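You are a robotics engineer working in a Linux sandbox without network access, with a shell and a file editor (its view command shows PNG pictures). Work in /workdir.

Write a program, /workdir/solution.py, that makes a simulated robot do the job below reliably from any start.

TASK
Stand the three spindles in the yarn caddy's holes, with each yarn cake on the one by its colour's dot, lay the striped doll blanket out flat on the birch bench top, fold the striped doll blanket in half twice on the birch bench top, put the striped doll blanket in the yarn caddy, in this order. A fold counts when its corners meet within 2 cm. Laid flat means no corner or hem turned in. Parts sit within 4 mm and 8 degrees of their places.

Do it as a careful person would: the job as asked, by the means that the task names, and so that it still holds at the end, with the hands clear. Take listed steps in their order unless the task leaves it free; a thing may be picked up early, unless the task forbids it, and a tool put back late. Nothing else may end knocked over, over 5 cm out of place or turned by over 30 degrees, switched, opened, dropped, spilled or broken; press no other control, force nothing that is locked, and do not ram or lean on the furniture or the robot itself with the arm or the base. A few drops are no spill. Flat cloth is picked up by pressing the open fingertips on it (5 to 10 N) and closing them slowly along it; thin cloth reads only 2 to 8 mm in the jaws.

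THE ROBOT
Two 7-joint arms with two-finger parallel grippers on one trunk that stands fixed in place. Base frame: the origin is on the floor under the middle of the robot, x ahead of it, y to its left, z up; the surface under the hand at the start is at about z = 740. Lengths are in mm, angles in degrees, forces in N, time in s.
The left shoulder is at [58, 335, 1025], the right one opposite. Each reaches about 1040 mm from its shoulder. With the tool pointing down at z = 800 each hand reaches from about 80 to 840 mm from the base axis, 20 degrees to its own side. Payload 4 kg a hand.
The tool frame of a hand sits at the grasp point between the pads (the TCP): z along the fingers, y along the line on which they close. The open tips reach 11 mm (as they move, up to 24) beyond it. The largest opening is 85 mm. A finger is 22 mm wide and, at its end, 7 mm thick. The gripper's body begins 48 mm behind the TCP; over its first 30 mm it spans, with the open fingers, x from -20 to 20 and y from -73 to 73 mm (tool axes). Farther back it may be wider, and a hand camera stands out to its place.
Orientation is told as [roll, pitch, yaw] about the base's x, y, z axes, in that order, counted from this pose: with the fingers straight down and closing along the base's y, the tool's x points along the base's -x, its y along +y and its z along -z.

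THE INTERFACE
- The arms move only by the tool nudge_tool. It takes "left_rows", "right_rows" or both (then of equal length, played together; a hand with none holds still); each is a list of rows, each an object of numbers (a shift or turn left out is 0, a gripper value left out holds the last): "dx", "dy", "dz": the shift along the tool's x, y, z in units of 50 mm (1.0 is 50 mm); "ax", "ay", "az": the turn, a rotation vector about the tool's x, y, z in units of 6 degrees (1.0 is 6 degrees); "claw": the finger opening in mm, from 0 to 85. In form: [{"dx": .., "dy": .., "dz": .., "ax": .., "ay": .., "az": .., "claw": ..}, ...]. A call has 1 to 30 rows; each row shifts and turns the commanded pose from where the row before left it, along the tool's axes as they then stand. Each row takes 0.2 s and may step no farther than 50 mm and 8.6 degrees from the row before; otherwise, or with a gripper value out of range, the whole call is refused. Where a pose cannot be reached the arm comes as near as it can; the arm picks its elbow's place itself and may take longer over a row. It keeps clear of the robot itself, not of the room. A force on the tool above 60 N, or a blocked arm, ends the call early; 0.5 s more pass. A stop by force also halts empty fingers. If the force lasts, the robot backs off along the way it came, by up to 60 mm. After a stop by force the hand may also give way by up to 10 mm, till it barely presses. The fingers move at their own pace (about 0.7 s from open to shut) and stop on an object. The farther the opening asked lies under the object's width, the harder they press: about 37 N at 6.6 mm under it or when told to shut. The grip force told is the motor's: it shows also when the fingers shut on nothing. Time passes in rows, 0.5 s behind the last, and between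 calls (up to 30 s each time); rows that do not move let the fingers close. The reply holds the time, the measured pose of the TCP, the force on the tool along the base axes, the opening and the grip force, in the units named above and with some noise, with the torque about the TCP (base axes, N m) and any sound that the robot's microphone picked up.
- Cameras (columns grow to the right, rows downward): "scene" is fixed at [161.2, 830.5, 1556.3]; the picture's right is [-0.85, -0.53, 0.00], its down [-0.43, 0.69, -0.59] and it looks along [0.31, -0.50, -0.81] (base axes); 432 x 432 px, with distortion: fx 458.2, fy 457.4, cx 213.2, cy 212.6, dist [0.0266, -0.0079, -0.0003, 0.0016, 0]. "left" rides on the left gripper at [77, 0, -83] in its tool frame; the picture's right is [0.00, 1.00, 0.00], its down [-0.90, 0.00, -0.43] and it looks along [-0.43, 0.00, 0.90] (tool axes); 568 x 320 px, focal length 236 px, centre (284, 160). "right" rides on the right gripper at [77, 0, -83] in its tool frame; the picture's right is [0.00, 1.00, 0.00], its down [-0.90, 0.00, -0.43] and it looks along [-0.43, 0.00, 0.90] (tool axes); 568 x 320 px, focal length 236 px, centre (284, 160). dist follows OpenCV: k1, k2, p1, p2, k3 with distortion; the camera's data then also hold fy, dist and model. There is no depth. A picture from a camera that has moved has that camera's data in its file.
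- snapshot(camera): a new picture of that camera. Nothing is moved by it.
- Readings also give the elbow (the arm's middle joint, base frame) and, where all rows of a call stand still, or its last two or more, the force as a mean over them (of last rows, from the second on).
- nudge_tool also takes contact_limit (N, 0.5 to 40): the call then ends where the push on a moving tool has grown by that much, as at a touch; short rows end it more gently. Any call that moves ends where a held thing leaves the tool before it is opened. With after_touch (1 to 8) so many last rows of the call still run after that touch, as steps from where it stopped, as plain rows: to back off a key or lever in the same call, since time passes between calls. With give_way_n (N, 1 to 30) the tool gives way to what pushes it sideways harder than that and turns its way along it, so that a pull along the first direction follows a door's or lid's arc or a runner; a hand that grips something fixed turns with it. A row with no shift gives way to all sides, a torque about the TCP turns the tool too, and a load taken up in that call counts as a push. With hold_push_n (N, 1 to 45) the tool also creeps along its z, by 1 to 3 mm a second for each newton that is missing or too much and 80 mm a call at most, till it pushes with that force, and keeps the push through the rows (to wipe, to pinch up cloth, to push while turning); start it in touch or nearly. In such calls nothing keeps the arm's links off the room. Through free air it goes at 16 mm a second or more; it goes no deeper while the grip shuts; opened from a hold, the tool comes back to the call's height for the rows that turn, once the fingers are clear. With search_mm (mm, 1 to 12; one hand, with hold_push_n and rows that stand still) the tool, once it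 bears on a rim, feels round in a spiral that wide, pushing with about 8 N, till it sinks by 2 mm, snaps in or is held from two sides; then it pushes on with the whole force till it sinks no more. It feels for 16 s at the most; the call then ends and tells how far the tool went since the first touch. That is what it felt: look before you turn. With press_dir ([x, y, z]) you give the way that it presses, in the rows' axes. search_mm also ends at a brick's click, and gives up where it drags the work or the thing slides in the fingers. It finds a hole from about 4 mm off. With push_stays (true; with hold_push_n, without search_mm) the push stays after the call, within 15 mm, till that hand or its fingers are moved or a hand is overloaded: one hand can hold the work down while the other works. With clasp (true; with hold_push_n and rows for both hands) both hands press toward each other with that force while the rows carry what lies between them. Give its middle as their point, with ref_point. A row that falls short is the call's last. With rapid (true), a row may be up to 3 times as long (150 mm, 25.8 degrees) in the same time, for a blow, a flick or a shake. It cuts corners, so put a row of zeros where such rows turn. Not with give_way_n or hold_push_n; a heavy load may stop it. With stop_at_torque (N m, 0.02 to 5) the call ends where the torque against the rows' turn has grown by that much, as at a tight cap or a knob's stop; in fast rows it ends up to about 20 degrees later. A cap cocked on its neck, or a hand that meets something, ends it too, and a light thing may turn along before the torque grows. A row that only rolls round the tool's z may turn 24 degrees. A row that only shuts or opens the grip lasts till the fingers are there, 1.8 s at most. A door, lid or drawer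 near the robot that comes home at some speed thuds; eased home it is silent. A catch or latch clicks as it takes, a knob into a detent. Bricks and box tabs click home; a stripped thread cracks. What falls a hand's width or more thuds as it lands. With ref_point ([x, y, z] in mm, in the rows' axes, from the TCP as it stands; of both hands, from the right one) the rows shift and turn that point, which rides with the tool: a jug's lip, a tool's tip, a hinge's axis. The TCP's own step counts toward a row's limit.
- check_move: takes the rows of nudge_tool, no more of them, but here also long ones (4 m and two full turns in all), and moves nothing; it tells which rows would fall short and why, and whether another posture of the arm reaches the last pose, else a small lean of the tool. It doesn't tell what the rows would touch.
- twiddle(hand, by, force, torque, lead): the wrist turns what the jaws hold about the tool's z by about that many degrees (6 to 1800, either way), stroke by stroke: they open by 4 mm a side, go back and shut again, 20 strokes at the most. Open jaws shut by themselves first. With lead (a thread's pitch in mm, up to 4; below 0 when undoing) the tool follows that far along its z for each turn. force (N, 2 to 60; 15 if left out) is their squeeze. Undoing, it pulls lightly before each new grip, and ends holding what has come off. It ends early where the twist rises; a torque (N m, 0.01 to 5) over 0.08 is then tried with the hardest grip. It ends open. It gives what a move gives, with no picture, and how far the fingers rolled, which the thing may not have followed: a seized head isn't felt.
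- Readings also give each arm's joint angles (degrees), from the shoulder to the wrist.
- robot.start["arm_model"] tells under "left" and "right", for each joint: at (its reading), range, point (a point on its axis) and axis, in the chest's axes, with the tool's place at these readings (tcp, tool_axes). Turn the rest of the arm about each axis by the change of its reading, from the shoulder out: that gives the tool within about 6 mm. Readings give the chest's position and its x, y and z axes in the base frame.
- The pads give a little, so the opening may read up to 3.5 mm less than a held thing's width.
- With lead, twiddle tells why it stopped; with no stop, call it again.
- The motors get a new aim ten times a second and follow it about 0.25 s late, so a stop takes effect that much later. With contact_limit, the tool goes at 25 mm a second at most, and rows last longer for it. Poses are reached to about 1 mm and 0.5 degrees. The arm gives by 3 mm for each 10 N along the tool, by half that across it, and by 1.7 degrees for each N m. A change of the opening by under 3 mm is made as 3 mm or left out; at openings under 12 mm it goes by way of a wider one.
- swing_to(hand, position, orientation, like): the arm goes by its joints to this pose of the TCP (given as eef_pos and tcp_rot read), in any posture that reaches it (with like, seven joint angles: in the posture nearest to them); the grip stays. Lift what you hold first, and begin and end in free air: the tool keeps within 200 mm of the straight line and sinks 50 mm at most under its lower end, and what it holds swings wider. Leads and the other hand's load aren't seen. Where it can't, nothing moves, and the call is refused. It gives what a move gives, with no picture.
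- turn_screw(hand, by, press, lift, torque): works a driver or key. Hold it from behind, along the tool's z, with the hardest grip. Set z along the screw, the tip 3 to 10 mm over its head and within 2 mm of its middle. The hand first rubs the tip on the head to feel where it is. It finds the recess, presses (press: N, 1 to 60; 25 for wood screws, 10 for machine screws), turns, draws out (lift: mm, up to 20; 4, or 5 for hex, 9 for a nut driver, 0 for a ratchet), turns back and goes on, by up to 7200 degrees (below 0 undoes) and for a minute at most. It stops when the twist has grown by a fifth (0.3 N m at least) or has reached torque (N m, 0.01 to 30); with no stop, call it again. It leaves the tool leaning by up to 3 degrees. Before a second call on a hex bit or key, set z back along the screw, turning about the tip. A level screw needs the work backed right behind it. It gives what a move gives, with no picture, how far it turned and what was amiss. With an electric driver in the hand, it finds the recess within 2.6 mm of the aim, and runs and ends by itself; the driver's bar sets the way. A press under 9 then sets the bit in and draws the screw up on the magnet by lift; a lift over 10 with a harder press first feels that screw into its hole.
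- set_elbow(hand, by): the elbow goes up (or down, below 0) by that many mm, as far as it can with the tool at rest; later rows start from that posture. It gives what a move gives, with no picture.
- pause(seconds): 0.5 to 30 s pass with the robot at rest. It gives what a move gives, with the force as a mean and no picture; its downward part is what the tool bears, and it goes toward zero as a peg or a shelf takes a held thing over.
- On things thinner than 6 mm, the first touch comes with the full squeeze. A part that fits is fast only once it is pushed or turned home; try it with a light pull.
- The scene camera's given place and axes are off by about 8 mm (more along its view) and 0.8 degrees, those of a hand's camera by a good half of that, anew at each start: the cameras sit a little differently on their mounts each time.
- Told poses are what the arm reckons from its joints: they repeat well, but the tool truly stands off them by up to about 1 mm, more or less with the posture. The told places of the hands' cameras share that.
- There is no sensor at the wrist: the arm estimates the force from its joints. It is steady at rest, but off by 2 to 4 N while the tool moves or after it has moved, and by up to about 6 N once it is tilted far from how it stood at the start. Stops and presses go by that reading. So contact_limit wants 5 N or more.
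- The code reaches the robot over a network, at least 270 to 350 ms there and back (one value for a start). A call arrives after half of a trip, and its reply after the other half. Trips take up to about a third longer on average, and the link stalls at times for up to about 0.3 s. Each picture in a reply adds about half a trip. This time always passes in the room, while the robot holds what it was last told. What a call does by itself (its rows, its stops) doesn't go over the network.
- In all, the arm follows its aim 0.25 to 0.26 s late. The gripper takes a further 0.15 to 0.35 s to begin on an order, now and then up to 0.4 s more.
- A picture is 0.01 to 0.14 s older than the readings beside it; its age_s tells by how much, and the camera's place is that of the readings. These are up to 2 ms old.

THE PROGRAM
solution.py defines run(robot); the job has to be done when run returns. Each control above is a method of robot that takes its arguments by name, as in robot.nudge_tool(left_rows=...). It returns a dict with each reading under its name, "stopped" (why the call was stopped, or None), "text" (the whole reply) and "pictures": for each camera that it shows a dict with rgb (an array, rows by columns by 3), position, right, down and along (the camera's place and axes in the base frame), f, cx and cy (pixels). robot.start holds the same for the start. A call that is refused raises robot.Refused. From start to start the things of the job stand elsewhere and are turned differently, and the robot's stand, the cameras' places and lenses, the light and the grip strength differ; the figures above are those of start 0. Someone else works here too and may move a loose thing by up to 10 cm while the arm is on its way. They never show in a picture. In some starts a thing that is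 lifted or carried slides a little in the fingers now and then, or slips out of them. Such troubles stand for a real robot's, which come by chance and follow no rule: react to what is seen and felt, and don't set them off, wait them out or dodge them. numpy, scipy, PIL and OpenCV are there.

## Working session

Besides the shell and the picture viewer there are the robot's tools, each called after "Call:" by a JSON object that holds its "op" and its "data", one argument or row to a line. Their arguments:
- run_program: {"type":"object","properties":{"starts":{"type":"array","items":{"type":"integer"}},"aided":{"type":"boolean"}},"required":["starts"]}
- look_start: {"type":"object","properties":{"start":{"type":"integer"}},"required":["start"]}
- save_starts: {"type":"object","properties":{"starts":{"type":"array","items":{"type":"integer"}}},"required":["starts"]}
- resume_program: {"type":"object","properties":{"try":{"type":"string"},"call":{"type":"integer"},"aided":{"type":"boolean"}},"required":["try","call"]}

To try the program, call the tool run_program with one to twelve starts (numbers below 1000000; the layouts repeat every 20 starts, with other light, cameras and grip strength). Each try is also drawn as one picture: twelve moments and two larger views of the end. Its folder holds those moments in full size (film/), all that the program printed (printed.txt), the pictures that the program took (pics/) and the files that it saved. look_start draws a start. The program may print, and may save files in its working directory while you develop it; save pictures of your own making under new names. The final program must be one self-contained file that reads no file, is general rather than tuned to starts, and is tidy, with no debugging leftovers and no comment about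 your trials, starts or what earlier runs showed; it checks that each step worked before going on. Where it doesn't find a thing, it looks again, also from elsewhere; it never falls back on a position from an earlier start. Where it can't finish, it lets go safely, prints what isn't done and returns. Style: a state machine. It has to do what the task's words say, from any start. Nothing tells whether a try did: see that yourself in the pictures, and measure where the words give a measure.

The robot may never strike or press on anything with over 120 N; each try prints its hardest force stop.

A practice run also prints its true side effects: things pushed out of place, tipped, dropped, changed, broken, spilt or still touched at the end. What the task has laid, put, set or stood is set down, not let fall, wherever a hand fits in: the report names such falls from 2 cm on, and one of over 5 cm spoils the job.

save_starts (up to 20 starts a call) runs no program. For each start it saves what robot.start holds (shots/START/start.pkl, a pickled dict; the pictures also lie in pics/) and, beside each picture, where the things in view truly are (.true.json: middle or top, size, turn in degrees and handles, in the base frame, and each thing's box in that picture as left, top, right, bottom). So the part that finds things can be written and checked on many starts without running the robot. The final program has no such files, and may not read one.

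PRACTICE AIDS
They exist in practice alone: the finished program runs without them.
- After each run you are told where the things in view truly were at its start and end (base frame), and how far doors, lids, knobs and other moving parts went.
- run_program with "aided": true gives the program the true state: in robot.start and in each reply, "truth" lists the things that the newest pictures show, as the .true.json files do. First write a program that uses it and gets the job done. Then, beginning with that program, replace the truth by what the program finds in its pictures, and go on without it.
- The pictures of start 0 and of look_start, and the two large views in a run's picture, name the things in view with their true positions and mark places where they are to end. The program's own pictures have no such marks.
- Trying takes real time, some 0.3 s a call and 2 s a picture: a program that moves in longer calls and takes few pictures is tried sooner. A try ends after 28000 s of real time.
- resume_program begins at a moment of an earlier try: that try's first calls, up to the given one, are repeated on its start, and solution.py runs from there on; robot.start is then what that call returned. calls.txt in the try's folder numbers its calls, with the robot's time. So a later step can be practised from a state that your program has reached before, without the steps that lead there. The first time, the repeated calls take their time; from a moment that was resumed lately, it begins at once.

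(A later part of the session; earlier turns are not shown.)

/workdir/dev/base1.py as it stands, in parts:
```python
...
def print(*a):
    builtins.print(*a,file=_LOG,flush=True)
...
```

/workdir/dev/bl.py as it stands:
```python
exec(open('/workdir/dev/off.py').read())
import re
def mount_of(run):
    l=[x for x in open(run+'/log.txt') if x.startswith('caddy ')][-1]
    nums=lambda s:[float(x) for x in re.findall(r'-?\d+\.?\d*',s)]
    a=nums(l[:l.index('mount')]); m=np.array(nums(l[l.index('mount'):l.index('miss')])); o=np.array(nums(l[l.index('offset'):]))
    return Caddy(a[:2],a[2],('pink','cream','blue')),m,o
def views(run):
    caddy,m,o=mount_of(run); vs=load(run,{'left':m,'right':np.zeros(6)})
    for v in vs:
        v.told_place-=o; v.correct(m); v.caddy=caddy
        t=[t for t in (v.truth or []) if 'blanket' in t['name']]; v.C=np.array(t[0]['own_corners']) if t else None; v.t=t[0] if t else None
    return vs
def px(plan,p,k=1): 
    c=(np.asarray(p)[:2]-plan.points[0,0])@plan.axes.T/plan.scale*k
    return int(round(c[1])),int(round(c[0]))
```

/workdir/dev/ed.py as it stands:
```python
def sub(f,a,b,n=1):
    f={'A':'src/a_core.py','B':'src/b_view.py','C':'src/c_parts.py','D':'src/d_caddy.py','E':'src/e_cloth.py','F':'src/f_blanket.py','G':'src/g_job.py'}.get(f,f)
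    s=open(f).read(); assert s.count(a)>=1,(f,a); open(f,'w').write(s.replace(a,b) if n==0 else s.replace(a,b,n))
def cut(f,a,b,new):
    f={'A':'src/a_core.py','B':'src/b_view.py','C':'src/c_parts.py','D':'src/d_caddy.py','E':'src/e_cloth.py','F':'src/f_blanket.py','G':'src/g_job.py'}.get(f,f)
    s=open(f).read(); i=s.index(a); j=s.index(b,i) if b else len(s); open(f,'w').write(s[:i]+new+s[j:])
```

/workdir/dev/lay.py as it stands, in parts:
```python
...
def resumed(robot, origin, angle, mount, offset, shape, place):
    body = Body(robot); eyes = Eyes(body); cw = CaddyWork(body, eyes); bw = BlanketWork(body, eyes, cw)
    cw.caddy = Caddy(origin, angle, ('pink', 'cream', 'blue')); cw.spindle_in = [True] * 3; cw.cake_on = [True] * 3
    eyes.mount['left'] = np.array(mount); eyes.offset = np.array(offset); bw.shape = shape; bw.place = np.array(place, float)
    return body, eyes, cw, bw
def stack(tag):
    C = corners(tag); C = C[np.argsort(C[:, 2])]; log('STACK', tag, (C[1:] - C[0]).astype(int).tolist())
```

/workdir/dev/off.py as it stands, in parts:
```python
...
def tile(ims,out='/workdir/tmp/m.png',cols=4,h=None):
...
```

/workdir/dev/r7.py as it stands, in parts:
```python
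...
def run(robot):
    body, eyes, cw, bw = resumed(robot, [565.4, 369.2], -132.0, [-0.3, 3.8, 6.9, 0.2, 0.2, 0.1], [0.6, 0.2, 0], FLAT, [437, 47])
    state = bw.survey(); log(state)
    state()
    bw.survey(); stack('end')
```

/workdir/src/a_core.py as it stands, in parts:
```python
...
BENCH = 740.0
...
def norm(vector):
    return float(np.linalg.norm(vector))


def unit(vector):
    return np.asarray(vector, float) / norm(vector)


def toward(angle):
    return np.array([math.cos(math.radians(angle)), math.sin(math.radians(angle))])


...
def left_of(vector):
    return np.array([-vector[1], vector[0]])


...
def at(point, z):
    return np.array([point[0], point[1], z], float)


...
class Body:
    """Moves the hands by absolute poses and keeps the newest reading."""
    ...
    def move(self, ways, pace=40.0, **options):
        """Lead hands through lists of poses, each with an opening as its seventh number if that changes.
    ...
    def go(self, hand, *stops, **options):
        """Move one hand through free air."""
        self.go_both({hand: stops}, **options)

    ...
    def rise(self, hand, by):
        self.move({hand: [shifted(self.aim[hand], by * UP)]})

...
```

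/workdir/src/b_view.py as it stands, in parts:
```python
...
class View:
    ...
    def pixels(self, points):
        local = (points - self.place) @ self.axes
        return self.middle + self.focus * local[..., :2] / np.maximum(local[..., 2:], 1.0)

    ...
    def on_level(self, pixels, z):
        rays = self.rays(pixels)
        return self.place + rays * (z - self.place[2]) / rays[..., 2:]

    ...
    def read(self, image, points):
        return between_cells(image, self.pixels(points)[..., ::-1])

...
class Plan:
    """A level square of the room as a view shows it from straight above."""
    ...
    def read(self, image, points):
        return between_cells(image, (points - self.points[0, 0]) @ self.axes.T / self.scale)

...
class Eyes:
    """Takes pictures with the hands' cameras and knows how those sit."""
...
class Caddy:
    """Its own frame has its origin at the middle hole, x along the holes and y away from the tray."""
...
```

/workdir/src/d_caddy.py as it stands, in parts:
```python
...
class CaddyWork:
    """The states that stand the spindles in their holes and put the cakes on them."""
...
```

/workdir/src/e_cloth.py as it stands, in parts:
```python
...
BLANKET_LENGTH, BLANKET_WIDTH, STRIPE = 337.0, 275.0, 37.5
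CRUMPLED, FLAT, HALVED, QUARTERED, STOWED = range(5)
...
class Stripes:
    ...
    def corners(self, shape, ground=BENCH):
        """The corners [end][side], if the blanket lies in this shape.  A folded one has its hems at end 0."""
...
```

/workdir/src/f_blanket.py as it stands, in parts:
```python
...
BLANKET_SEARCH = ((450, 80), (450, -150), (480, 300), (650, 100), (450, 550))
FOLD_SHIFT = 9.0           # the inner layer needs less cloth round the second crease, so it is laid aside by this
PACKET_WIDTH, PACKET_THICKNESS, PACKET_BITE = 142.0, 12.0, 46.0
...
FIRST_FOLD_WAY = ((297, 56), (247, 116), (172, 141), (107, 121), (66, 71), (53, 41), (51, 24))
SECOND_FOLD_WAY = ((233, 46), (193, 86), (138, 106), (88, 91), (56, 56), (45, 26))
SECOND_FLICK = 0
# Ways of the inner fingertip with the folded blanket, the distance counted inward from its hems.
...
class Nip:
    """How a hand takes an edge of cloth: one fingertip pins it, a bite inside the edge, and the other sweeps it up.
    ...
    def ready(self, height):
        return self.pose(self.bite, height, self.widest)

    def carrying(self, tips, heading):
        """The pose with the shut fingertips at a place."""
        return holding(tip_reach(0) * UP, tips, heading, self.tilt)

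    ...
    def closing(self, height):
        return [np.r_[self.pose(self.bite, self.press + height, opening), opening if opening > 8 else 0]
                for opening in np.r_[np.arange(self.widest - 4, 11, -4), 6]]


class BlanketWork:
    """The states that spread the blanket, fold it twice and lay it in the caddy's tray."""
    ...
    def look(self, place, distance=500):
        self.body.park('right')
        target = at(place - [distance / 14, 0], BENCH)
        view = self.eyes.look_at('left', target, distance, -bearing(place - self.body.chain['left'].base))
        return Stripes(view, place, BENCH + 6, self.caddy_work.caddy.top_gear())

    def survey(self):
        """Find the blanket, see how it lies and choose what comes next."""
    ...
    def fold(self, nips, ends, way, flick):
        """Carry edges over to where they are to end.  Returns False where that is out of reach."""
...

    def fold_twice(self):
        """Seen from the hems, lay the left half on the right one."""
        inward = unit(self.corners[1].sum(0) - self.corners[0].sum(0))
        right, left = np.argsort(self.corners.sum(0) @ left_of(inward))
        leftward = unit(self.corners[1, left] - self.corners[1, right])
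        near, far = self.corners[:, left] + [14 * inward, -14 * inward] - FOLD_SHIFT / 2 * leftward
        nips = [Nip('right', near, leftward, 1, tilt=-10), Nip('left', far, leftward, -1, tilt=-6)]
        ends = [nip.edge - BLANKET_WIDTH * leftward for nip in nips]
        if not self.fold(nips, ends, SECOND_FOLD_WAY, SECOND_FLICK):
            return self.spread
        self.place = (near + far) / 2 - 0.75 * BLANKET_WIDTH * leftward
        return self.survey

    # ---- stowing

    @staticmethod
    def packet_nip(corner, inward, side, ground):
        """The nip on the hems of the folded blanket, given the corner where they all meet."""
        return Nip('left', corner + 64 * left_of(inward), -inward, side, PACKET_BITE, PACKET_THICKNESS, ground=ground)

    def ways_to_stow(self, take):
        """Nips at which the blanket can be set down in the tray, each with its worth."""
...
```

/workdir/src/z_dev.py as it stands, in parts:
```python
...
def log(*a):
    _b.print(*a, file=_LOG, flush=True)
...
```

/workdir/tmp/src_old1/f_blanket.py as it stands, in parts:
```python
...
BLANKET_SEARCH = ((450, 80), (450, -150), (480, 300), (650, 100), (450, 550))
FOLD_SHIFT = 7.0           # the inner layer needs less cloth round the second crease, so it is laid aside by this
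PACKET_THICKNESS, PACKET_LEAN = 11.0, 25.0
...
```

```bash
cd /workdir; cat src/z_dev.py dev/lay.py dev/r7.py dev/r9.py dev/mk.sh dev/final.sh dev/ed.py dev/st.py dev/fs.py dev/seqs.sh; ls; ls dev
```

```text
# ======== development only
import time as _time, pickle as _pickle, builtins as _b
np.set_printoptions(precision=1, suppress=True, linewidth=220)
ELBOW = False
_LOG = open('log.txt', 'w')
def log(*a):
    _b.print(*a, file=_LOG, flush=True)
class _Proxy:
    def __init__(s, r):
        s._r = r; s.Refused = r.Refused; s.start = dict(r.start); s.n = 0; s.t0 = _time.time(); s.last = r.start; s.truth = r.start.get('truth'); s.shots = []
        if 'left_eef_pos' not in s.start: s.start.update(r.pause(seconds=0.5)); s.last = s.start
        s.start.setdefault('arm_model', _ARM); s.start.setdefault('chest position', [0, 0, 1024.7])
    def __getattr__(s, name):
        def call(**kw):
            t = _time.time()
            try: out = getattr(s._r, name)(**kw)
            except s._r.Refused as e:
                log('   !! refused', name, str(e)[:200]); raise
            s.n += 1
            if 'truth' in out: s.truth = out['truth']
            if 'left_eef_pos' in out:
                s.last = out
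                hs = [h for h in HANDS if h + '_rows' in kw or kw.get('hand') == h] or ['left']
                for h in hs:
                    ax = Rotation.from_euler('xyz', out[h + '_tcp_rot'], degrees=True).as_matrix() @ TOLD_ZERO
                    log('   #%d %s %s' % (s.n, name[:5], h[0]), pose_from(out[h + '_eef_pos'], ax), 'F', np.array(out[h + '_force']), 'o', out[h + '_opening'], round(out[h + '_finger_force']),
                        'q', np.round(out[h + '_joint angles']).astype(int), *(['E', np.round(out[h + '_elbow']).astype(int)] if ELBOW else []), 't%.0f/%.0f' % (out['t'], _time.time() - s.t0), (out['stopped'] or '')[:150], 'SHORT ' + ' '.join(l[:260] for l in out['text'].split('\n') if 'out of reach' in l) if 'out of reach' in out['text'] else '',
                        *[l[:200] for l in out['text'].split('\n') if 'sound' in l.lower() or 'heard' in l.lower()])
            elif name == 'snapshot':
                log('   #%d snap %s' % (s.n, kw['camera']))
                c = kw['camera']
                s.shots.append(dict(n=s.n, camera=c, truth=out.get('truth'), **{k: s.last.get(c + '_' + k) for k in ('eef_pos', 'tcp_rot', 'opening')}))
                _pickle.dump(s.shots, open('shots.pkl', 'wb'))
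            return out
        return call
_run = run
def run(robot):
    global PX
    PX = _Proxy(robot)
    try: _run(PX)
    except Exception:
        import traceback; log(traceback.format_exc()); _b.print(traceback.format_exc()[-600:])
def truth(name):
    return [t if 'blanket' in name else (t['centre'], t['yaw'], t['tilt']) for t in (PX.truth or []) if t['name'] == name and 'centre' in t]
_ARM = {'left': {'at': [-17.81, 12.12, 21.39, 85.73, -4.41, 82.93, -140.68], 'range': [[-175.0, 175.0], [-126.0, 126.0], [-175.0, 175.0], [2.0, 145.0], [-175.0, 175.0], [-117.0, 117.0], [-175.0, 175.0]], 'point': [[60.0, 330.0, -128.4], [58.4, 335.1, 0.0], [98.5, 354.7, 205.7], [144.5, 363.3, 410.9], [308.6, 489.3, 384.9], [390.0, 555.8, 372.0], [390.2, 555.8, 204.5]], 'axis': [[0.0, 0.0, -1.0], [-0.3058, 0.9521, 0.0], [0.1999, 0.0642, 0.9777], [-0.6243, 0.7774, 0.0766], [0.7679, 0.6287, -0.1223], [-0.6335, 0.7738, 0.0003], [0.0004, 0.0007, -1.0]], 'slides': [False, False, False, False, False, False, False], 'tcp': [390.3, 555.9, 62.5], 'tool_axes': [[-1.0, 0.0003, -0.0004], [0.0003, 1.0, 0.0007], [0.0004, 0.0007, -1.0]]}, 'right': {'at': [53.64, 29.46, 1.87, 76.62, -0.92, 74.01, 128.25], 'range': [[-175.0, 175.0], [-126.0, 126.0], [-175.0, 175.0], [2.0, 145.0], [-175.0, 175.0], [-117.0, 117.0], [-175.0, 175.0]], 'point': [[60.0, -330.0, -128.4], [64.3, -333.2, 0.0], [130.8, -253.7, 183.2], [187.1, -166.4, 366.3], [306.1, -5.2, 308.5], [369.0, 74.8, 279.2], [368.8, 74.7, 111.7]], 'axis': [[0.0, 0.0, 1.0], [-0.8053, 0.5928, 0.0], [-0.2915, -0.396, -0.8707], [-0.788, 0.6154, -0.0161], [-0.595, -0.7546, 0.2767], [-0.7854, 0.619, -0.0007], [0.0002, 0.0014, 1.0]], 'slides': [False, False, False, False, False, False, False], 'tcp': [368.8, 74.5, -30.3], 'tool_axes': [[-1.0, -0.0002, 0.0002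], [-0.0002, 1.0, -0.0014], [-0.0002, -0.0014, -1.0]]}}
_LAY = np.array([[402.0, 552.0], [523.0, 506.0], [507.0, 618.0], [451.0, 430.0], [543.0, 541.0], [446.0, 404.0], [443.0, 621.0], [497.0, 607.0], [487.0, 428.0], [346.0, 404.0], [477.0, 448.0], [390.0, 425.0], [385.0, 526.0], [484.0, 517.0], [458.0, 474.0], [498.0, 452.0], [479.0, 493.0], [472.0, 537.0], [440.0, 425.0], [440.0, 475.0]])
def layout():
    c = [t for t in PX.start['truth'] if t['name'] == 'yarn caddy' and 'centre' in t][0]['centre']
    return int(np.linalg.norm(_LAY - c[:2], axis=1).argmin())
def corners(tag=''):
    t = truth('striped doll blanket')
    if not t:
        log('CLOTH', tag, 'unseen'); return None
    t = t[0]; C = np.array(t['own_corners'])
    D = np.linalg.norm(C[:, None] - C[None], axis=2); D2 = np.linalg.norm(C[:, None, :2] - C[None, :, :2], axis=2)
    log('CLOTH', tag, C.astype(int).tolist(), 'open', t['lies_open'], 'top', t['top_z'], 'spread %.1f/%.1f' % (D.max(), D2.max()))
    return C
def resumed(robot, origin, angle, mount, offset, shape, place):
    body = Body(robot); eyes = Eyes(body); cw = CaddyWork(body, eyes); bw = BlanketWork(body, eyes, cw)
    cw.caddy = Caddy(origin, angle, ('pink', 'cream', 'blue')); cw.spindle_in = [True] * 3; cw.cake_on = [True] * 3
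    eyes.mount['left'] = np.array(mount); eyes.offset = np.array(offset); bw.shape = shape; bw.place = np.array(place, float)
    return body, eyes, cw, bw
def stack(tag):
    C = corners(tag); C = C[np.argsort(C[:, 2])]; log('STACK', tag, (C[1:] - C[0]).astype(int).tolist())
def resumed(robot, origin, angle, mount, offset, shape, place):
    body = Body(robot); eyes = Eyes(body); cw = CaddyWork(body, eyes); bw = BlanketWork(body, eyes, cw)
    cw.caddy = Caddy(origin, angle, ('pink', 'cream', 'blue')); cw.spindle_in = [True] * 3; cw.cake_on = [True] * 3
    eyes.mount['left'] = np.array(mount); eyes.offset = np.array(offset); bw.shape = shape; bw.place = np.array(place, float)
    return body, eyes, cw, bw
def stack(tag):
    C = corners(tag); C = C[np.argsort(C[:, 2])]; log('STACK', tag, (C[1:] - C[0]).astype(int).tolist())
def run(robot):
    body, eyes, cw, bw = resumed(robot, [565.4, 369.2], -132.0, [-0.3, 3.8, 6.9, 0.2, 0.2, 0.1], [0.6, 0.2, 0], FLAT, [437, 47])
    state = bw.survey(); log(state)
    state()
    bw.survey(); stack('end')
def run(robot):
    # cloth only: spread, fold twice, then unfold from the packet and fold again
    body = Body(robot); eyes = Eyes(body); work = CaddyWork(body, eyes); bw = BlanketWork(body, eyes, work)
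    body.park('right'); work.find()
    state = bw.survey; n = 0; packets = 0
    while n < 60:
        if state == bw.stow:
            packets += 1
            if packets == 2: break
            bw.shape = CRUMPLED; state = bw.spread
        log('STATE', state.__name__); n += 1
        try: state = state()
        except Setback as e:
            log('SETBACK', e); state = bw.let_go
cat src/[a-w]_*.py dev/lay.py dev/$1 src/z_dev.py > solution.py; python3 -m py_compile solution.py
#!/bin/bash
cd /workdir; cat src/[a-w]_*.py | grep -v '#DBG$' > solution.py; python3 -m py_compile solution.py; grep -n 'log(\|corners(' solution.py | grep -v 'np.log\|def corners\|\.corners(' 
def sub(f,a,b,n=1):
    f={'A':'src/a_core.py','B':'src/b_view.py','C':'src/c_parts.py','D':'src/d_caddy.py','E':'src/e_cloth.py','F':'src/f_blanket.py','G':'src/g_job.py'}.get(f,f)
    s=open(f).read(); assert s.count(a)>=1,(f,a); open(f,'w').write(s.replace(a,b) if n==0 else s.replace(a,b,n))
def cut(f,a,b,new):
    f={'A':'src/a_core.py','B':'src/b_view.py','C':'src/c_parts.py','D':'src/d_caddy.py','E':'src/e_cloth.py','F':'src/f_blanket.py','G':'src/g_job.py'}.get(f,f)
    s=open(f).read(); i=s.index(a); j=s.index(b,i) if b else len(s); open(f,'w').write(s[:i]+new+s[j:])
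import sys,re,json,numpy as np
def C(l): return np.array(json.loads(l[l.index('[['):l.index(']]')+2]),float)
def sp(P):
    D=P[:,None]-P[None]; return '%.0f/%.0f'%(np.linalg.norm(D,axis=2).max(),np.linalg.norm(D[...,:2],axis=2).max())
for d in sys.argv[1:]:
    L=open(d+'/log.txt').read().split('\n'); last=None; cad=0
    for i,l in enumerate(L):
        if l.startswith('caddy '): cad=float(l.split(']')[1].split()[0])
        if l.startswith('CLOTH  [['): last=C(l)
        if l.startswith('SHAPE 3'): q=C(l); n=(q[2]+q[3]-q[0]-q[1]); n/=np.linalg.norm(n); before=last; o=np.argsort(before[:,2])
        if 'stow plan' in l: a=np.radians(cad+float(l.split()[4])); n2=np.array([np.cos(a),np.sin(a)])
        if l.startswith('STOWED'):
            def rel(P,n,g):
                R=np.c_[(P[o,:2]-P[o,:2].mean(0))@np.array([[-n[1],n[0]],n]).T,P[o,2]-g]
                return ' '.join('(%3d %3d %2d)'%tuple(r) for r in R.round())+' '+sp(P)
            print(d[9:],rel(before,n,740),' -> ',rel(last,n2,746),l.split()[1])
import sys,re,json,numpy as np
# fold statistics
for d in sys.argv[1:]:
    L=open(d+'/log.txt').read().split('\n'); st=None
    for l in L:
        if l.startswith('STATE fold'): st=l.split()[1]
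        if l.startswith('SETBACK') and st: print(d[5:],st,l[:90]); st=None
        if st and l.startswith('CLOTH') and '[[' in l:
            C=np.array(json.loads(l[l.index('[['):l.index(']]')+2]),float)
            if st=='fold_once':
                o=np.argsort(C[:,1]); s=''
                for pair in (o[:2],o[2:]):
                    a,b=C[pair][np.argsort(C[pair,2])]; s+=' '+str((b-a).astype(int).tolist())
                print(d[5:],'f1',s,end=' ')
            else:
                C=C[np.argsort(C[:,2])]; print('| f2',(C[1:]-C[0]).astype(int).tolist(),l.split()[-1],end='')
            st=None
    print()
#!/bin/bash
for d in "$@"; do echo -n "${d#*start}: "; grep '^STATE\|^SETBACK\|^SHAPE\|^   hold\|^STOWED\|^Trace' $d/log.txt | sed -n '/STATE survey/,$p' | sed -e 's/STATE survey//;s/STATE let_go//;s/STATE fold_.*/f/;s/STATE //;s/^SHAPE \(.\).*/S\1/;s/SETBACK.*left the tool.*/!slip/;s/SETBACK a move ended early: \(.\{12,50\}\).*/!(\1)/;s/SETBACK \(.*\)/!(\1)/;s/^   hold.*\] \([0-9]*\)$/h\1/;s/STOWED \([A-Za-z]*\).*/\1/;s/spread//' | tr '\n' ' ' | sed 's/  */ /g'; echo; done
__pycache__
dev
pics
runs
shots
solution.py
src
start0
tmp
armdata.py
base0.py
base1.py
bl.py
brief.sh
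cl.py
e2.py
e3.py
e4.py
e5.py
e6.py
e7.py
ed.py
final.sh
fs.py
g1.py
g2.py
kin.py
last.sh
lastpic.py
lay.py
lg.sh
mk.sh
mont.py
mont2.py
off.py
pk.py
plan.py
plan2.py
plan3.py
r0.py
r1.py
r2.py
r3.py
r4.py
r5.py
r6.py
r7.py
r8.py
r9.py
seq.py
seqs.sh
sl.sh
st.py
stack.py
sv.py
two.py
```

```bash
cd /workdir; python3 - <<'EOF'
exec(open('dev/ed.py').read())
cut('F','    def fold_twice(self):','    # ---- stowing','''    def fold_twice(self):
        """Seen from the hems, lay the left half on the right one."""
        inward = unit(self.corners[1].sum(0) - self.corners[0].sum(0))
        right, left = np.argsort(self.corners.sum(0) @ left_of(inward))
        leftward = unit(self.corners[1, left] - self.corners[1, right])
        edge = self.corners[0, left] + SECOND_NIP * (self.corners[1, left] - self.corners[0, left])
        nip = Nip('left', edge - FOLD_SHIFT / 2 * leftward, leftward, -1)
        end = nip.edge - (BLANKET_WIDTH - FOLD_SHIFT / 2) * leftward + 2 * left_of(leftward)
        if not self.fold([nip], [end], SECOND_FOLD_WAY, 0):
            return self.spread
        self.place = self.corners[:, left].mean(0) - 0.75 * BLANKET_WIDTH * leftward
        return self.survey

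''')
sub('F',"FOLD_SHIFT = 9.0 ","FOLD_SHIFT = 7.0 ")
sub('F',"(138, 106), (88, 91), (56, 56), (45, 26))\nSECOND_FLICK = 0","(138, 106), (83, 91), (46, 56), (32, 26))\nSECOND_NIP = 0.5")
EOF
ls runs | tail -50; cat runs/026_start110/calls.txt | sed -n 150,175p; git -C /workdir status 2>/dev/null | head -3
```

```text
024_start18
024_start19
024_start2
024_start4
024_start6
024_start7
024_start9
025_start1
025_start10
025_start11
025_start13
025_start14
025_start17
025_start18
025_start19
025_start3
025_start5
025_start8
025_start9
026_start100
026_start101
026_start102
026_start103
026_start104
026_start105
026_start106
026_start107
026_start108
026_start109
026_start110
026_start111
027_start110
028_start110
029_start110
030_start120
031_start110
032_start110
033_start110
034_start110
035_start110
036_start121
036_start122
036_start123
036_start124
036_start125
036_start126
036_start129
036_start131
036_start132
036_start137
150 334.7 s nudge_tool
151 336.6 s nudge_tool
152 339.5 s nudge_tool
153 340.6 s nudge_tool
154 345.4 s nudge_tool
155 347.5 s nudge_tool
156 348.9 s nudge_tool
157 352.5 s nudge_tool
158 357.5 s nudge_tool
159 357.9 s snapshot
160 361.9 s nudge_tool
161 362.2 s snapshot
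162 364.0 s nudge_tool
163 365.8 s nudge_tool
164 368.8 s nudge_tool
165 369.8 s nudge_tool
166 374.0 s nudge_tool
167 377.1 s nudge_tool
168 379.1 s nudge_tool
169 381.9 s nudge_tool
170 382.3 s snapshot
171 388.0 s nudge_tool
172 388.3 s snapshot
173 389.9 s nudge_tool
174 391.8 s nudge_tool
175 394.2 s nudge_tool
```

```bash
cd /workdir; python3 dev/fs.py runs/026_* runs/027_* runs/028_* runs/029_* 2>/dev/null | cut -c1-220
```

```text
026_start100 f1  [1, -2, 10] [2, -5, 10] | f2 [[0, -3, 5], [-3, -6, 10], [-4, 8, 16]] 18.3/14.0
026_start101 f1  [-13, -5, 3] [-23, -10, 5] | f2 [[-13, -5, 2], [-15, -10, 7], [4, 1, 16]] 23.7/22.0026_start101 f1  [5, -2, 9] [-2, -8, 14] | f2 [[4, -2, 5], [4, -16, 5], [4, -3, 16]] 17.2/16.5
026_start102 f1  [4, -7, 4] [-15, -12, 9] | f2 [[4, -7, 4], [-2, -7, 8], [10, 0, 18]] 20.6/13.9
026_start103 f1  [4, -2, 11] [-1, -7, 11] | f2 [[2, -2, 6], [4, -6, 11], [1, 6, 16]] 17.1/12.4
026_start104 f1  [0, -2, 8] [-6, -8, 12] | f2 [[0, -2, 5], [-1, -13, 8], [1, 1, 17]] 17.1/14.1
026_start105 f1  [-2, -4, 11] [-13, -8, 11] | f2 [[-3, -4, 5], [-4, -9, 10], [7, 2, 16]] 17.6/15.6
026_start106 f1  [-1, -9, 11] [2, 0, 8] | f2 [[1, -28, 1], [-3, -8, 5], [-4, -9, 15]] 28.0/28.0
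026_start107 f1  [0, -7, 10] [-15, -11, 8] | f2 [[-1, -7, 5], [-3, -13, 10], [9, -2, 15]] 17.6/16.3
026_start108 f1  [2, -4, 10] [-2, -7, 6] | f2 [[1, -5, 6], [0, -4, 11], [-2, 10, 15]] 18.1/15.3

026_start110 f1  [-1, -7, 11] [-4, -5, 6] | f2 [[2, -43, 0], [-2, -6, 5], [-4, 11, 11]] 55.4/54.3
```

```bash
cd /workdir; python3 - <<'EOF'
s=open('dev/lay.py').read()
i=s.rindex('def resumed')
s=s[:i]
s+='''def variant():
    import os
    for k in range(100):
        try:
            os.rename('/workdir/tmp/q/%02d' % k, '/workdir/tmp/q/done%02d' % k)
        except OSError:
            continue
        text = open('/workdir/tmp/q/done%02d' % k).read(); log('VARIANT', text.strip()); print('VARIANT', text.strip()); exec(text, globals()); return
    print('no variant')
'''
open('dev/lay.py','w').write(s)
open('dev/r7.py','w').write('''def run(robot):
    variant()
    body, eyes, cw, bw = resumed(robot, [565.4, 369.2], -132.0, [-0.3, 3.8, 6.9, 0.2, 0.2, 0.1], [0.6, 0.2, 0], FLAT, [437, 47])
    state = bw.survey(); log(state)
    state()
    bw.survey(); stack('end')
''')
open('dev/q.sh','w').write('''#!/bin/bash
mkdir -p /workdir/tmp/q; rm -f /workdir/tmp/q/*; k=0; for v in "$@"; do echo "$v" > /workdir/tmp/q/$(printf %02d $k); k=$((k+1)); done; chmod -R a+rwx /workdir/tmp/q
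''')
EOF
chmod +x dev/q.sh; dev/q.sh "SECOND_NIP=0.5" "SECOND_NIP=0.3"; sh dev/mk.sh r7.py
```

```text
(no output)
```

Call:
{"op": "resume_program", "data": {
  "try": "026_start110",
  "call": 158,
  "aided": true
}}

```text
start 110: the program ran to its end; ended at 358 s after 0 calls; force stops 0; side effects: none; picture: runs/037_start110/film.png
truly, at the start (base frame, mm): caddy spindle middle [451.0, 552.0, 752.0], turned -132.0 degrees; yarn cake middle [481.0, 445.0, 766.0], turned 48.0 degrees; caddy spindle middle [411.0, 507.0, 752.0], turned -132.0 degrees; yarn cake middle [427.0, 385.0, 766.0], turned 48.0 degrees; caddy spindle middle [371.0, 462.0, 752.0], turned -132.0 degrees; yarn cake middle [534.0, 505.0, 766.0], turned 48.0 degrees; striped doll blanket middle [447.0, 21.0, 765.0], its own corners [[462.0, 2.0, 743.0], [462.0, 110.0, 743.0], [402.0, 86.0, 758.0], [377.0, -106.0, 743.0]], 26% lying open; birch bench top top [635.0, 305.0, 740.0], turned -90.0 degrees; yarn caddy top [444.0, 478.0, 746.0], turned -132.0 degrees; yarn caddy middle [477.0, 448.0, 756.0], turned -132.0 degrees
truly, at the end (base frame, mm): caddy spindle middle [618.0, 429.0, 793.0], turned -9.0 degrees; yarn cake middle [618.0, 429.0, 790.0], turned 49.0 degrees; caddy spindle middle [565.0, 370.0, 793.0], turned -10.0 degrees; yarn cake middle [566.0, 370.0, 790.0], turned 48.0 degrees; caddy spindle middle [511.0, 310.0, 793.0], turned -9.0 degrees; yarn cake middle [511.0, 310.0, 790.0], turned 18.0 degrees; striped doll blanket middle [431.0, 48.0, 746.0], its own corners [[344.0, -83.0, 743.0], [361.0, 194.0, 745.0], [357.0, 189.0, 751.0], [343.0, -90.0, 754.0]], 52% lying open; birch bench top top [635.0, 305.0, 740.0], turned -90.0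 degrees; yarn caddy top [444.0, 477.0, 746.0], turned -132.0 degrees
VARIANT SECOND_NIP=0.5
Traceback (most recent call last):
  File "solution.py", line 1682, in run
    try: _run(PX)
         ~~~~^^^^
  File "solution.py", line 1637, in run
    body, eyes, cw, bw = resumed(robot, [565.4, 369.2], -132.0, [-0.3, 3.8, 6.9, 0.2, 0.2, 0.1], [0.6, 0.2, 0], FLAT, [437, 47])
                         ^^^^^^^
NameError: name 'resumed' is not defined
```

```bash
cd /workdir; cat >> dev/lay.py <<'EOF'
def resumed(robot, origin, angle, mount, offset, shape, place):
    body = Body(robot); eyes = Eyes(body); cw = CaddyWork(body, eyes); bw = BlanketWork(body, eyes, cw)
    cw.caddy = Caddy(origin, angle, ('pink', 'cream', 'blue')); cw.spindle_in = [True] * 3; cw.cake_on = [True] * 3
    eyes.mount['left'] = np.array(mount); eyes.offset = np.array(offset); bw.shape = shape; bw.place = np.array(place, float)
    return body, eyes, cw, bw
def stack(tag):
    C = corners(tag); C = C[np.argsort(C[:, 2])]; log('STACK', tag, (C[1:] - C[0]).astype(int).tolist())
    D = C[:, None] - C[None]; print('STACK', tag, (C[1:] - C[0]).astype(int).tolist(), '%.0f/%.0f' % (np.linalg.norm(D, axis=2).max(), np.linalg.norm(D[..., :2], axis=2).max()))
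EOF
dev/q.sh "SECOND_NIP=0.5" "SECOND_NIP=0.3"; sh dev/mk.sh r7.py
```

```text
(no output)
```

Call:
{"op": "resume_program", "data": {
  "try": "026_start110",
  "call": 158,
  "aided": true
}}

```text
start 110: the program ran to its end; ended at 384 s after 13 calls; force stops 0; side effects: none; picture: runs/038_start110/film.png
truly, at the start (base frame, mm): caddy spindle middle [451.0, 552.0, 752.0], turned -132.0 degrees; yarn cake middle [481.0, 445.0, 766.0], turned 48.0 degrees; caddy spindle middle [411.0, 507.0, 752.0], turned -132.0 degrees; yarn cake middle [427.0, 385.0, 766.0], turned 48.0 degrees; caddy spindle middle [371.0, 462.0, 752.0], turned -132.0 degrees; yarn cake middle [534.0, 505.0, 766.0], turned 48.0 degrees; striped doll blanket middle [447.0, 21.0, 765.0], its own corners [[462.0, 2.0, 743.0], [462.0, 110.0, 743.0], [402.0, 86.0, 758.0], [377.0, -106.0, 743.0]], 26% lying open; birch bench top top [635.0, 305.0, 740.0], turned -90.0 degrees; yarn caddy top [444.0, 478.0, 746.0], turned -132.0 degrees; yarn caddy middle [477.0, 448.0, 756.0], turned -132.0 degrees
truly, at the end (base frame, mm): caddy spindle middle [618.0, 429.0, 793.0], turned -9.0 degrees; yarn cake middle [618.0, 429.0, 790.0], turned 49.0 degrees; caddy spindle middle [565.0, 370.0, 793.0], turned -10.0 degrees; yarn cake middle [566.0, 370.0, 790.0], turned 48.0 degrees; caddy spindle middle [511.0, 310.0, 793.0], turned -9.0 degrees; yarn cake middle [511.0, 310.0, 790.0], turned 18.0 degrees; striped doll blanket middle [425.0, -26.0, 752.0], its own corners [[344.0, -83.0, 743.0], [339.0, -78.0, 758.0], [338.0, -91.0, 754.0], [342.0, -90.0, 749.0]], 27% lying open; birch bench top top [635.0, 305.0, 740.0], turned -90.0 degrees; yarn caddy top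 [444.0, 477.0, 746.0], turned -132.0 degrees
VARIANT SECOND_NIP=0.5
STACK end [[-2, -7, 6], [-6, -8, 11], [-5, 5, 15]] 17/13
```

Call:
{"op": "resume_program", "data": {
  "try": "026_start110",
  "call": 158,
  "aided": true
}}

```text
start 110: the program ran to its end; ended at 384 s after 13 calls; force stops 0; side effects: none; picture: runs/039_start110/film.png
truly, at the start (base frame, mm): caddy spindle middle [451.0, 552.0, 752.0], turned -132.0 degrees; yarn cake middle [481.0, 445.0, 766.0], turned 48.0 degrees; caddy spindle middle [411.0, 507.0, 752.0], turned -132.0 degrees; yarn cake middle [427.0, 385.0, 766.0], turned 48.0 degrees; caddy spindle middle [371.0, 462.0, 752.0], turned -132.0 degrees; yarn cake middle [534.0, 505.0, 766.0], turned 48.0 degrees; striped doll blanket middle [447.0, 21.0, 765.0], its own corners [[462.0, 2.0, 743.0], [462.0, 110.0, 743.0], [402.0, 86.0, 758.0], [377.0, -106.0, 743.0]], 26% lying open; birch bench top top [635.0, 305.0, 740.0], turned -90.0 degrees; yarn caddy top [444.0, 478.0, 746.0], turned -132.0 degrees; yarn caddy middle [477.0, 448.0, 756.0], turned -132.0 degrees
truly, at the end (base frame, mm): caddy spindle middle [618.0, 429.0, 793.0], turned -9.0 degrees; yarn cake middle [618.0, 429.0, 790.0], turned 49.0 degrees; caddy spindle middle [565.0, 370.0, 793.0], turned -10.0 degrees; yarn cake middle [566.0, 370.0, 790.0], turned 48.0 degrees; caddy spindle middle [511.0, 310.0, 793.0], turned -9.0 degrees; yarn cake middle [511.0, 310.0, 790.0], turned 18.0 degrees; striped doll blanket middle [421.0, -25.0, 754.0], its own corners [[344.0, -80.0, 743.0], [339.0, -85.0, 760.0], [338.0, -103.0, 752.0], [342.0, -87.0, 748.0]], 27% lying open; birch bench top top [635.0, 305.0, 740.0],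 turned -90.0 degrees; yarn caddy top [444.0, 477.0, 746.0], turned -132.0 degrees
VARIANT SECOND_NIP=0.3
STACK end [[-2, -7, 5], [-6, -23, 9], [-5, -5, 17]] 25/24
```

```bash
cd /workdir; for r in 026_start110 026_start106; do grep -n -A22 'STATE fold_twice' runs/$r/log.txt | head -30 | cut -c1-200; done; ls runs/026_start110/pics | tail -30 | tr '\n' ' '; cat dev/sv.py | head -40
```

```text
366:STATE fold_twice
367-   #160 nudge l [441.9 169.9 860.5  -4.3   0.1   0. ] F [-2.  -0.4  0.2] o 42.5 0 q [ 53  33  45 110 -30  50  11] t362/624  
368-   #161 snap left
369-   moved? 21562 23299 0
370-   #162 nudge l [441.9 170.  786.2  -4.3  -0.    0.1] F [-1.4 -0.7 -0.5] o 42.5 0 q [ 48  40  37 113 -38  39  17] t364/627  
371-   #163 nudge l [442.8 168.6 766.3  -4.5   0.2  -0.5] F [-3.1 -1.8 10.6] o 43.2 2 q [ 45  42  34 114 -40  36  20] t366/631  
372-   #164 nudge l [442.2 153.4 769.   -4.3   0.1  -0.2] F [-4.1  1.7 12.3] o 8.3 40 q [ 48  43  35 112 -41  38  17] t369/644  
373-   #165 nudge l [442.2 153.4 769.   -4.3   0.1  -0.2] F [-4.2  1.7 12.2] o 8.3 40 q [ 48  43  35 112 -41  38  17] t370/649  
374-   #166 nudge l [423.8 -55.3 788.8  -4.4   0.1   0. ] F [-0.1 -1.1  1.4] o 7.2 34 q [ 69  51  39  89 -37  54 -13] t374/668  
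375-   #167 nudge l [423.4 -55.4 789.   -4.4   0.1   0. ] F [ 0.5 -1.7  0.6] o 60.5 0 q [ 69  51  39  89 -37  54 -13] t377/680  
376-   #168 nudge l [424.  -54.6 867.6  -4.4   0.1   0. ] F [-0.4 -0.2  0.3] o 60.5 0 q [ 71  45  44  85 -33  63 -16] t379/685  
377-STATE survey
378-   #169 nudge l [ 301.8  -15.7 1127.    -1.4   25.1    0. ] F [-2.7  0.2 -1. ] o 85.3 0 q [131  12  73  92  11  72 -60] t382/688  
379-   #170 snap left
380-survey [429.4 -35.6] True [178]
381-CLOTH  [[344, -83, 743], [340, -72, 754], [346, -126, 743], [342, -89, 748]] open 0.3 top 782.0 spread 55.4/54.3
382-   shape 3 across [164.2 164.5 168.1] along [176.  117.7 177.4] cut [4.2 1.3 2.2 4.7] filled 0.77
383-   shape 2 across [166.4 166.6 170.2] along [178.9 119.7 180.3] cut [4.1 1.8 2.  5. ] filled 0.78
384-STATE spread
385-   lane 50.0 45.0
386-   hold [('left', array([351.4,  29.5]), 266)] 0
387-   #171 nudge l [363.1  30.3 859.8 -93.9   0.1   0.1] F [-0.9 -1.1  1.2] o 41.8 0 q [ 67  31  32 107 -22  48  70] t388/698  
388-   #172 snap left
358:STATE fold_twice
359-   #159 nudge l [441.5 247.8 860.7  -5.2   0.2   0.3] F [-0.7  0.9 -0.6] o 41.6 0 q [ -3  27 -21 112  14  43 -21] t344/588  
360-   #160 snap left
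361-   moved? 21781 24105 6
362-   #161 nudge l [441.4 247.8 785.9  -5.2   0.1   0.3] F [ 0.4  0.  -0.3] o 41.6 0 q [  1  36 -16 116  19  30 -25] t346/591  
363-   #162 nudge l [442.1 246.9 767.   -5.4   0.4  -0.1] F [-0.4  0.6 11.7] o 42.8 2 q [  2  38 -14 117  20  26 -26] t348/597  
364-   #163 nudge l [442.  230.8 770.   -5.1   0.4   0.2] F [-1.2  2.9 11.8] o 9.9 26 q [  4  38 -14 116  20  28 -28] t350/613  
365-   #164 nudge l [442.  230.8 769.9  -5.    0.4   0.1] F [-1.1  3.2 12.1] o 9.9 26 q [  4  38 -14 116  20  28 -28] t352/618  
366-   #165 nudge l [420.7  23.  788.8  -5.    0.4   0.3] F [0.4 2.5 2.2] o 8.4 22 q [ 30  42 -16 100  17  40 -51] t356/635  
367-   #166 nudge l [420.3  23.  788.2  -5.    0.3   0.3] F [2.4 2.4 0.2] o 60.1 0 q [ 30  42 -16 100  17  40 -51] t359/647  
368-   #167 nudge l [420.4  22.7 868.3  -5.    0.4   0.3] F [ 1.  -0.4 -2.4] o 59.6 0 q [ 28  35 -20  96  15  52 -49] t360/652  
369-STATE survey
370-   #168 nudge l [ 299.4   72.7 1126.    -9.3   25.1    0.1] F [-1.5 -0.1 -0.2] o 84.8 0 q [ 36  -7 -24 103  18  68 -56] t364/656  
371-   #169 snap left
372-survey [427.   45.9] True [155]
373-CLOTH  [[339, 5, 743], [335, -4, 758], [340, -23, 744], [336, -3, 748]] open 0.28 top 770.0 spread 28.0/28.0
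374-   shape 3 across [163.7 165.9 166.9] along [153.7 143.3 154.9] cut [7.3 1.7 4.  2.7] filled 0.77
375-SHAPE 3 [[333, -22], [351, 131], [496, -38], [515, 104]]
376-STATE stow
377-   #170 nudge l [ 456.6  548.7 1025.4   97.5   25.1   -0.3] F [-0.4 -1.  -0.8] o 84.8 0 q [ -4  18  12  94  23  66 -92] t368/663  
378-   #171 snap left
379-   track False 3 moved 1.6 miss 0.10
380-STATE spread
491_left.json 491_left.png 507_left.json 507_left.png 509_left.json 509_left.png 511_left.json 511_left.png 521_left.json 521_left.png 524_left.json 524_left.png 534_left.json 534_left.png 536_left.json 536_left.png 546_left.json 546_left.png 549_left.json 549_left.png 559_left.json 559_left.png 562_left.json 562_left.png 574_left.json 574_left.png 577_left.json 577_left.png 588_left.json 588_left.png exec(open('/workdir/dev/bl.py').read())
# usage: sv.py first count run...   top-down crops of the survey views, with the holds chosen
first,count=int(sys.argv[1]),int(sys.argv[2]); ims=[]
for r in sys.argv[3:]:
    run='/workdir/runs/'+r; vs={v.n:v for v in views(run)}; items=[]; last=None
    for l in open(run+'/log.txt'):
        m=re.match(r'   #(\d+) snap',l)
        if m: last=int(m.group(1))
        if l.startswith('survey'): items.append([vs[last],[float(x) for x in re.findall(r'-?\d+\.?\d*',l[:l.index(']')])],[],''])
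        if l.startswith('   hold'):
            items[-1][2]=[(h,float(x),float(y),float(a)) for h,x,y,a in re.findall(r"'(\w+)', array\(\[ *(-?[\d.]+) *, *(-?[\d.]+) *\]\), (-?\d+)",l)]
        if l.startswith('SETBACK') and items: items[-1][3]='!'
    for k,(v,c,holds,flag) in list(enumerate(items))[first:first+count]:
        p=Plan(v,np.array(c),748,230,230/120); im=p.rgb.astype(np.uint8).copy()
        if v.C is not None:
            for j,q in enumerate(v.C): cv2.circle(im,px(p,v.on_level(v.pixels(q),748)),3,(0,255,0) if j<2 else (0,0,0),-1)
        for h,x,y,a in holds:
            cv2.line(im,px(p,np.array([x,y])),px(p,np.array([x,y])+30*toward(a)),(255,255,0) if h=='left' else (0,255,255),2)
        im=im[::-1,::-1].copy(); cv2.putText(im,r[9:]+':%d #%d%s'%(k,v.n,flag),(3,12),0,.45,(255,255,255)); ims.append(im)
tile(ims,cols=6)
```

```bash
cd /workdir; python3 - <<'EOF'
from PIL import Image
ims=[Image.open('runs/026_start110/pics/%s_left.png'%n) for n in ('159','170')]+[Image.open('runs/026_start106/pics/%s_left.png'%n) for n in ('158','169')]
W=Image.new('RGB',(568*2,320*2))
for k,im in enumerate(ims):
    c=im.crop((142,80,426,240)).resize((568,320),Image.LANCZOS); W.paste(c,((k%2)*568,(k//2)*320))
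W.save('tmp/m.png')
EOF
```

```text
Traceback (most recent call last):
  File "<stdin>", line 2, in <module>
FileNotFoundError: [Errno 2] No such file or directory: 'runs/026_start110/pics/159_left.png'
```

View /workdir/tmp/m.png

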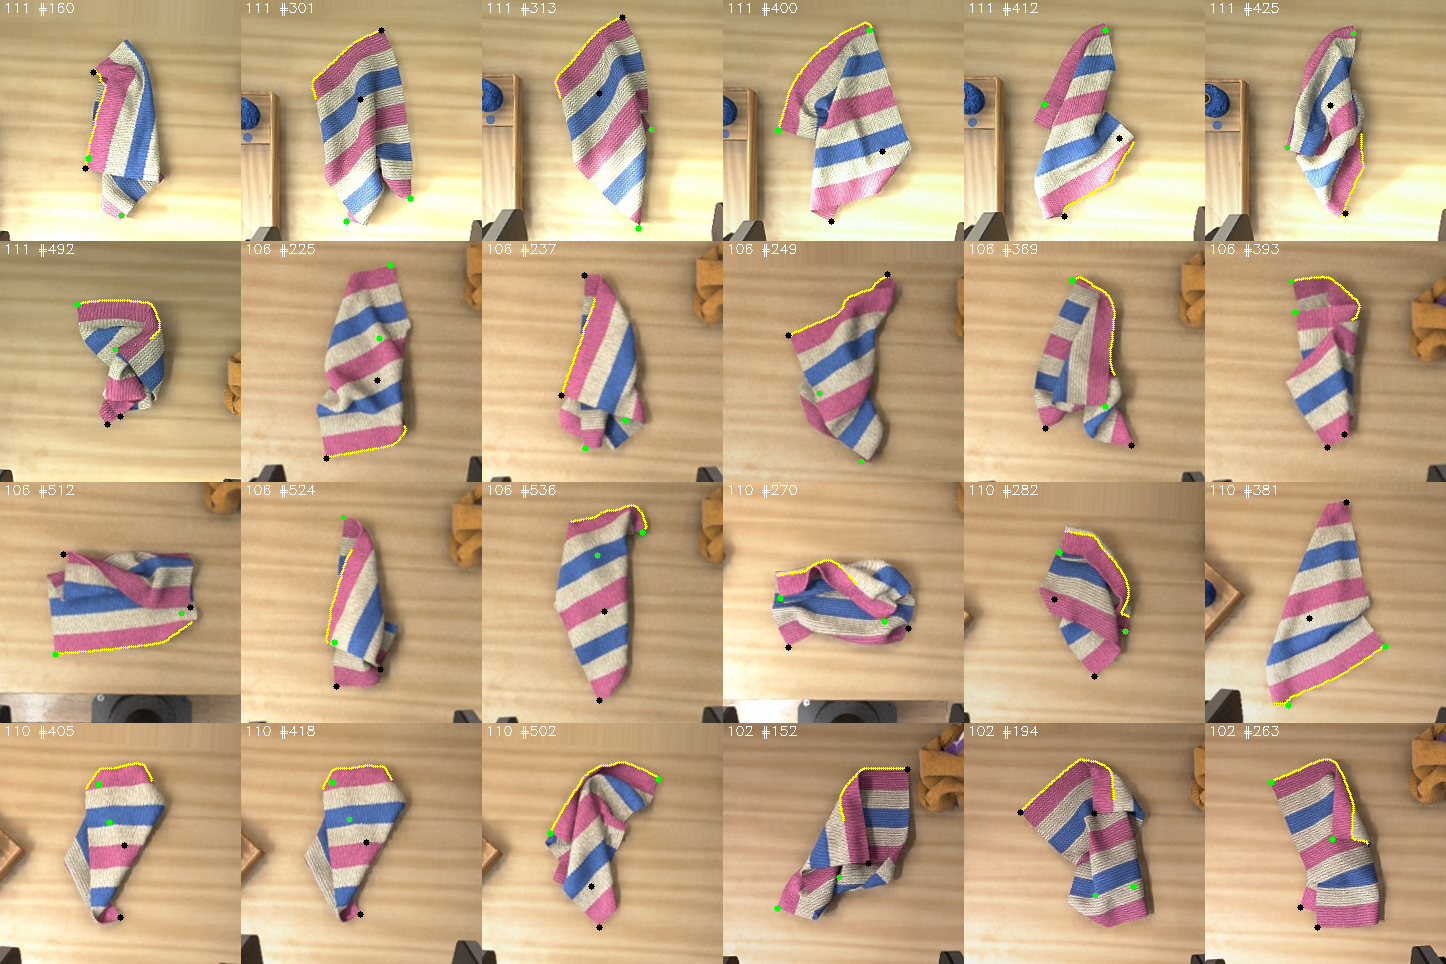

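```bash
cd /workdir; cat dev/bl.py | head -30; python3 - <<'EOF'
import sys
exec(open('/workdir/dev/bl.py').read())
ims=[]
for r,ns in (('026_start110',(159,170)),('026_start106',(158,169))):
    vs={v.n:v for v in views('/workdir/runs/'+r)}
    for n in ns:
        v=vs[n]; c=v.C[:,:2].mean(0)+[70,30]
        p=Plan(v,np.array(c),752,190,0.8); im=p.rgb.astype(np.uint8).copy()
        for j,q in enumerate(v.C): cv2.circle(im,px(p,v.on_level(v.pixels(q),752)),3,(0,255,0) if j<2 else (0,0,0),-1)
        ims.append(im[::-1,::-1].copy())
tile(ims,cols=2)
EOF
```

```text
exec(open('/workdir/dev/off.py').read())
import re
def mount_of(run):
    l=[x for x in open(run+'/log.txt') if x.startswith('caddy ')][-1]
    nums=lambda s:[float(x) for x in re.findall(r'-?\d+\.?\d*',s)]
    a=nums(l[:l.index('mount')]); m=np.array(nums(l[l.index('mount'):l.index('miss')])); o=np.array(nums(l[l.index('offset'):]))
    return Caddy(a[:2],a[2],('pink','cream','blue')),m,o
def views(run):
    caddy,m,o=mount_of(run); vs=load(run,{'left':m,'right':np.zeros(6)})
    for v in vs:
        v.told_place-=o; v.correct(m); v.caddy=caddy
        t=[t for t in (v.truth or []) if 'blanket' in t['name']]; v.C=np.array(t[0]['own_corners']) if t else None; v.t=t[0] if t else None
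    return vs
def px(plan,p,k=1): 
    c=(np.asarray(p)[:2]-plan.points[0,0])@plan.axes.T/plan.scale*k
    return int(round(c[1])),int(round(c[0]))
```

View /workdir/tmp/m.png

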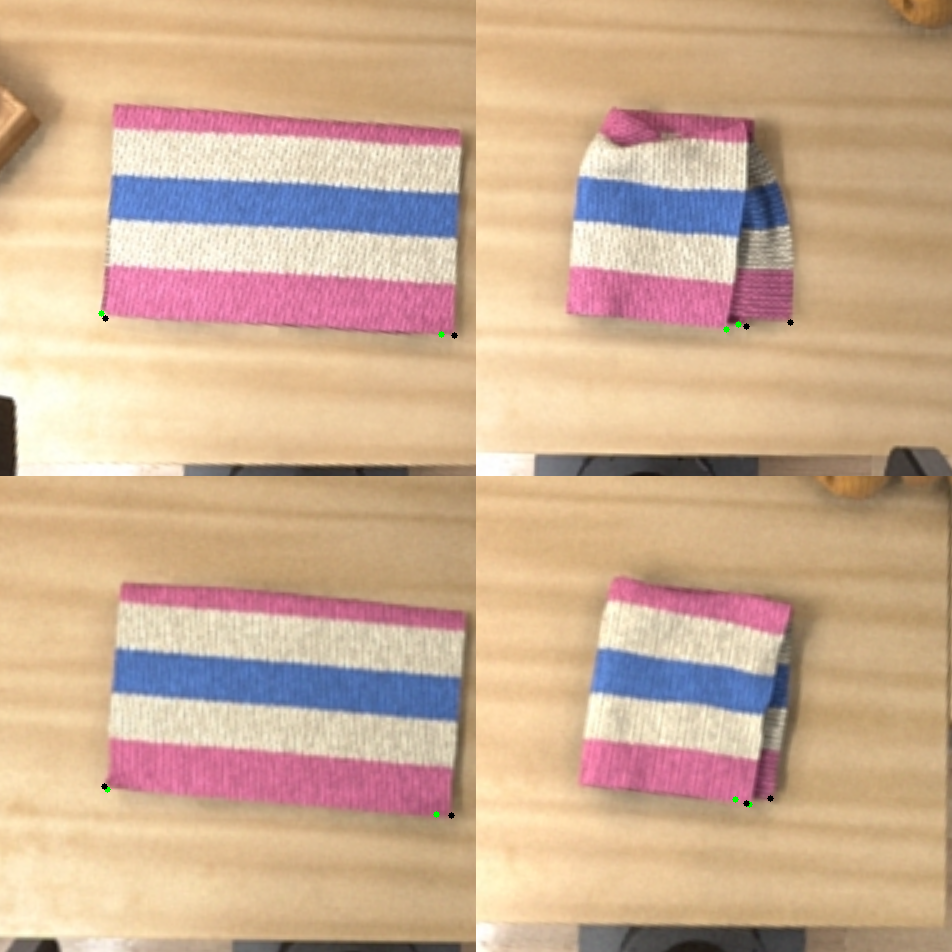

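```bash
cd /workdir; cat > dev/r6.py <<'EOF'
def run(robot):
    variant()
    body, eyes, cw, bw = resumed(robot, [565.4, 369.2], -132.0, [-0.3, 3.8, 6.9, 0.2, 0.2, 0.1], [0.6, 0.2, 0], FLAT, [437, 47])
    leftward = toward(-4.3 + 90)
    nip = Nip('left', [0, 0], leftward, -1); nip.edge += np.array([441.9, 169.9]) - nip.ready(100)[:2]
    body.aim['left'] = nip.closing(0)[-1][:6]
    end = np.array([423.8, -55.3]) - 32 * leftward
    def see(tag):
        eyes.look('left'); corners(tag)
    see('pinched')
    way = [nip.carrying(at(end + back * leftward, BENCH + height), nip.heading) for back, height in SECOND_FOLD_WAY]
    if STEPS:
        for k, stop in enumerate(way):
            body.go('left', stop, pace=25); see('way %d' % k)
    else:
        body.go('left', *way, pace=25); see('carried')
    body.move({'left': [np.r_[body.aim['left'], 60 * share] for share in (0.25, 0.5, 0.75, 1, 1, 1)]}); see('opened')
    body.rise('left', 80); see('risen')
    bw.survey(); stack('end')
STEPS = False
EOF
dev/q.sh "STEPS=False"; sh dev/mk.sh r6.py
```

```text
(no output)
```

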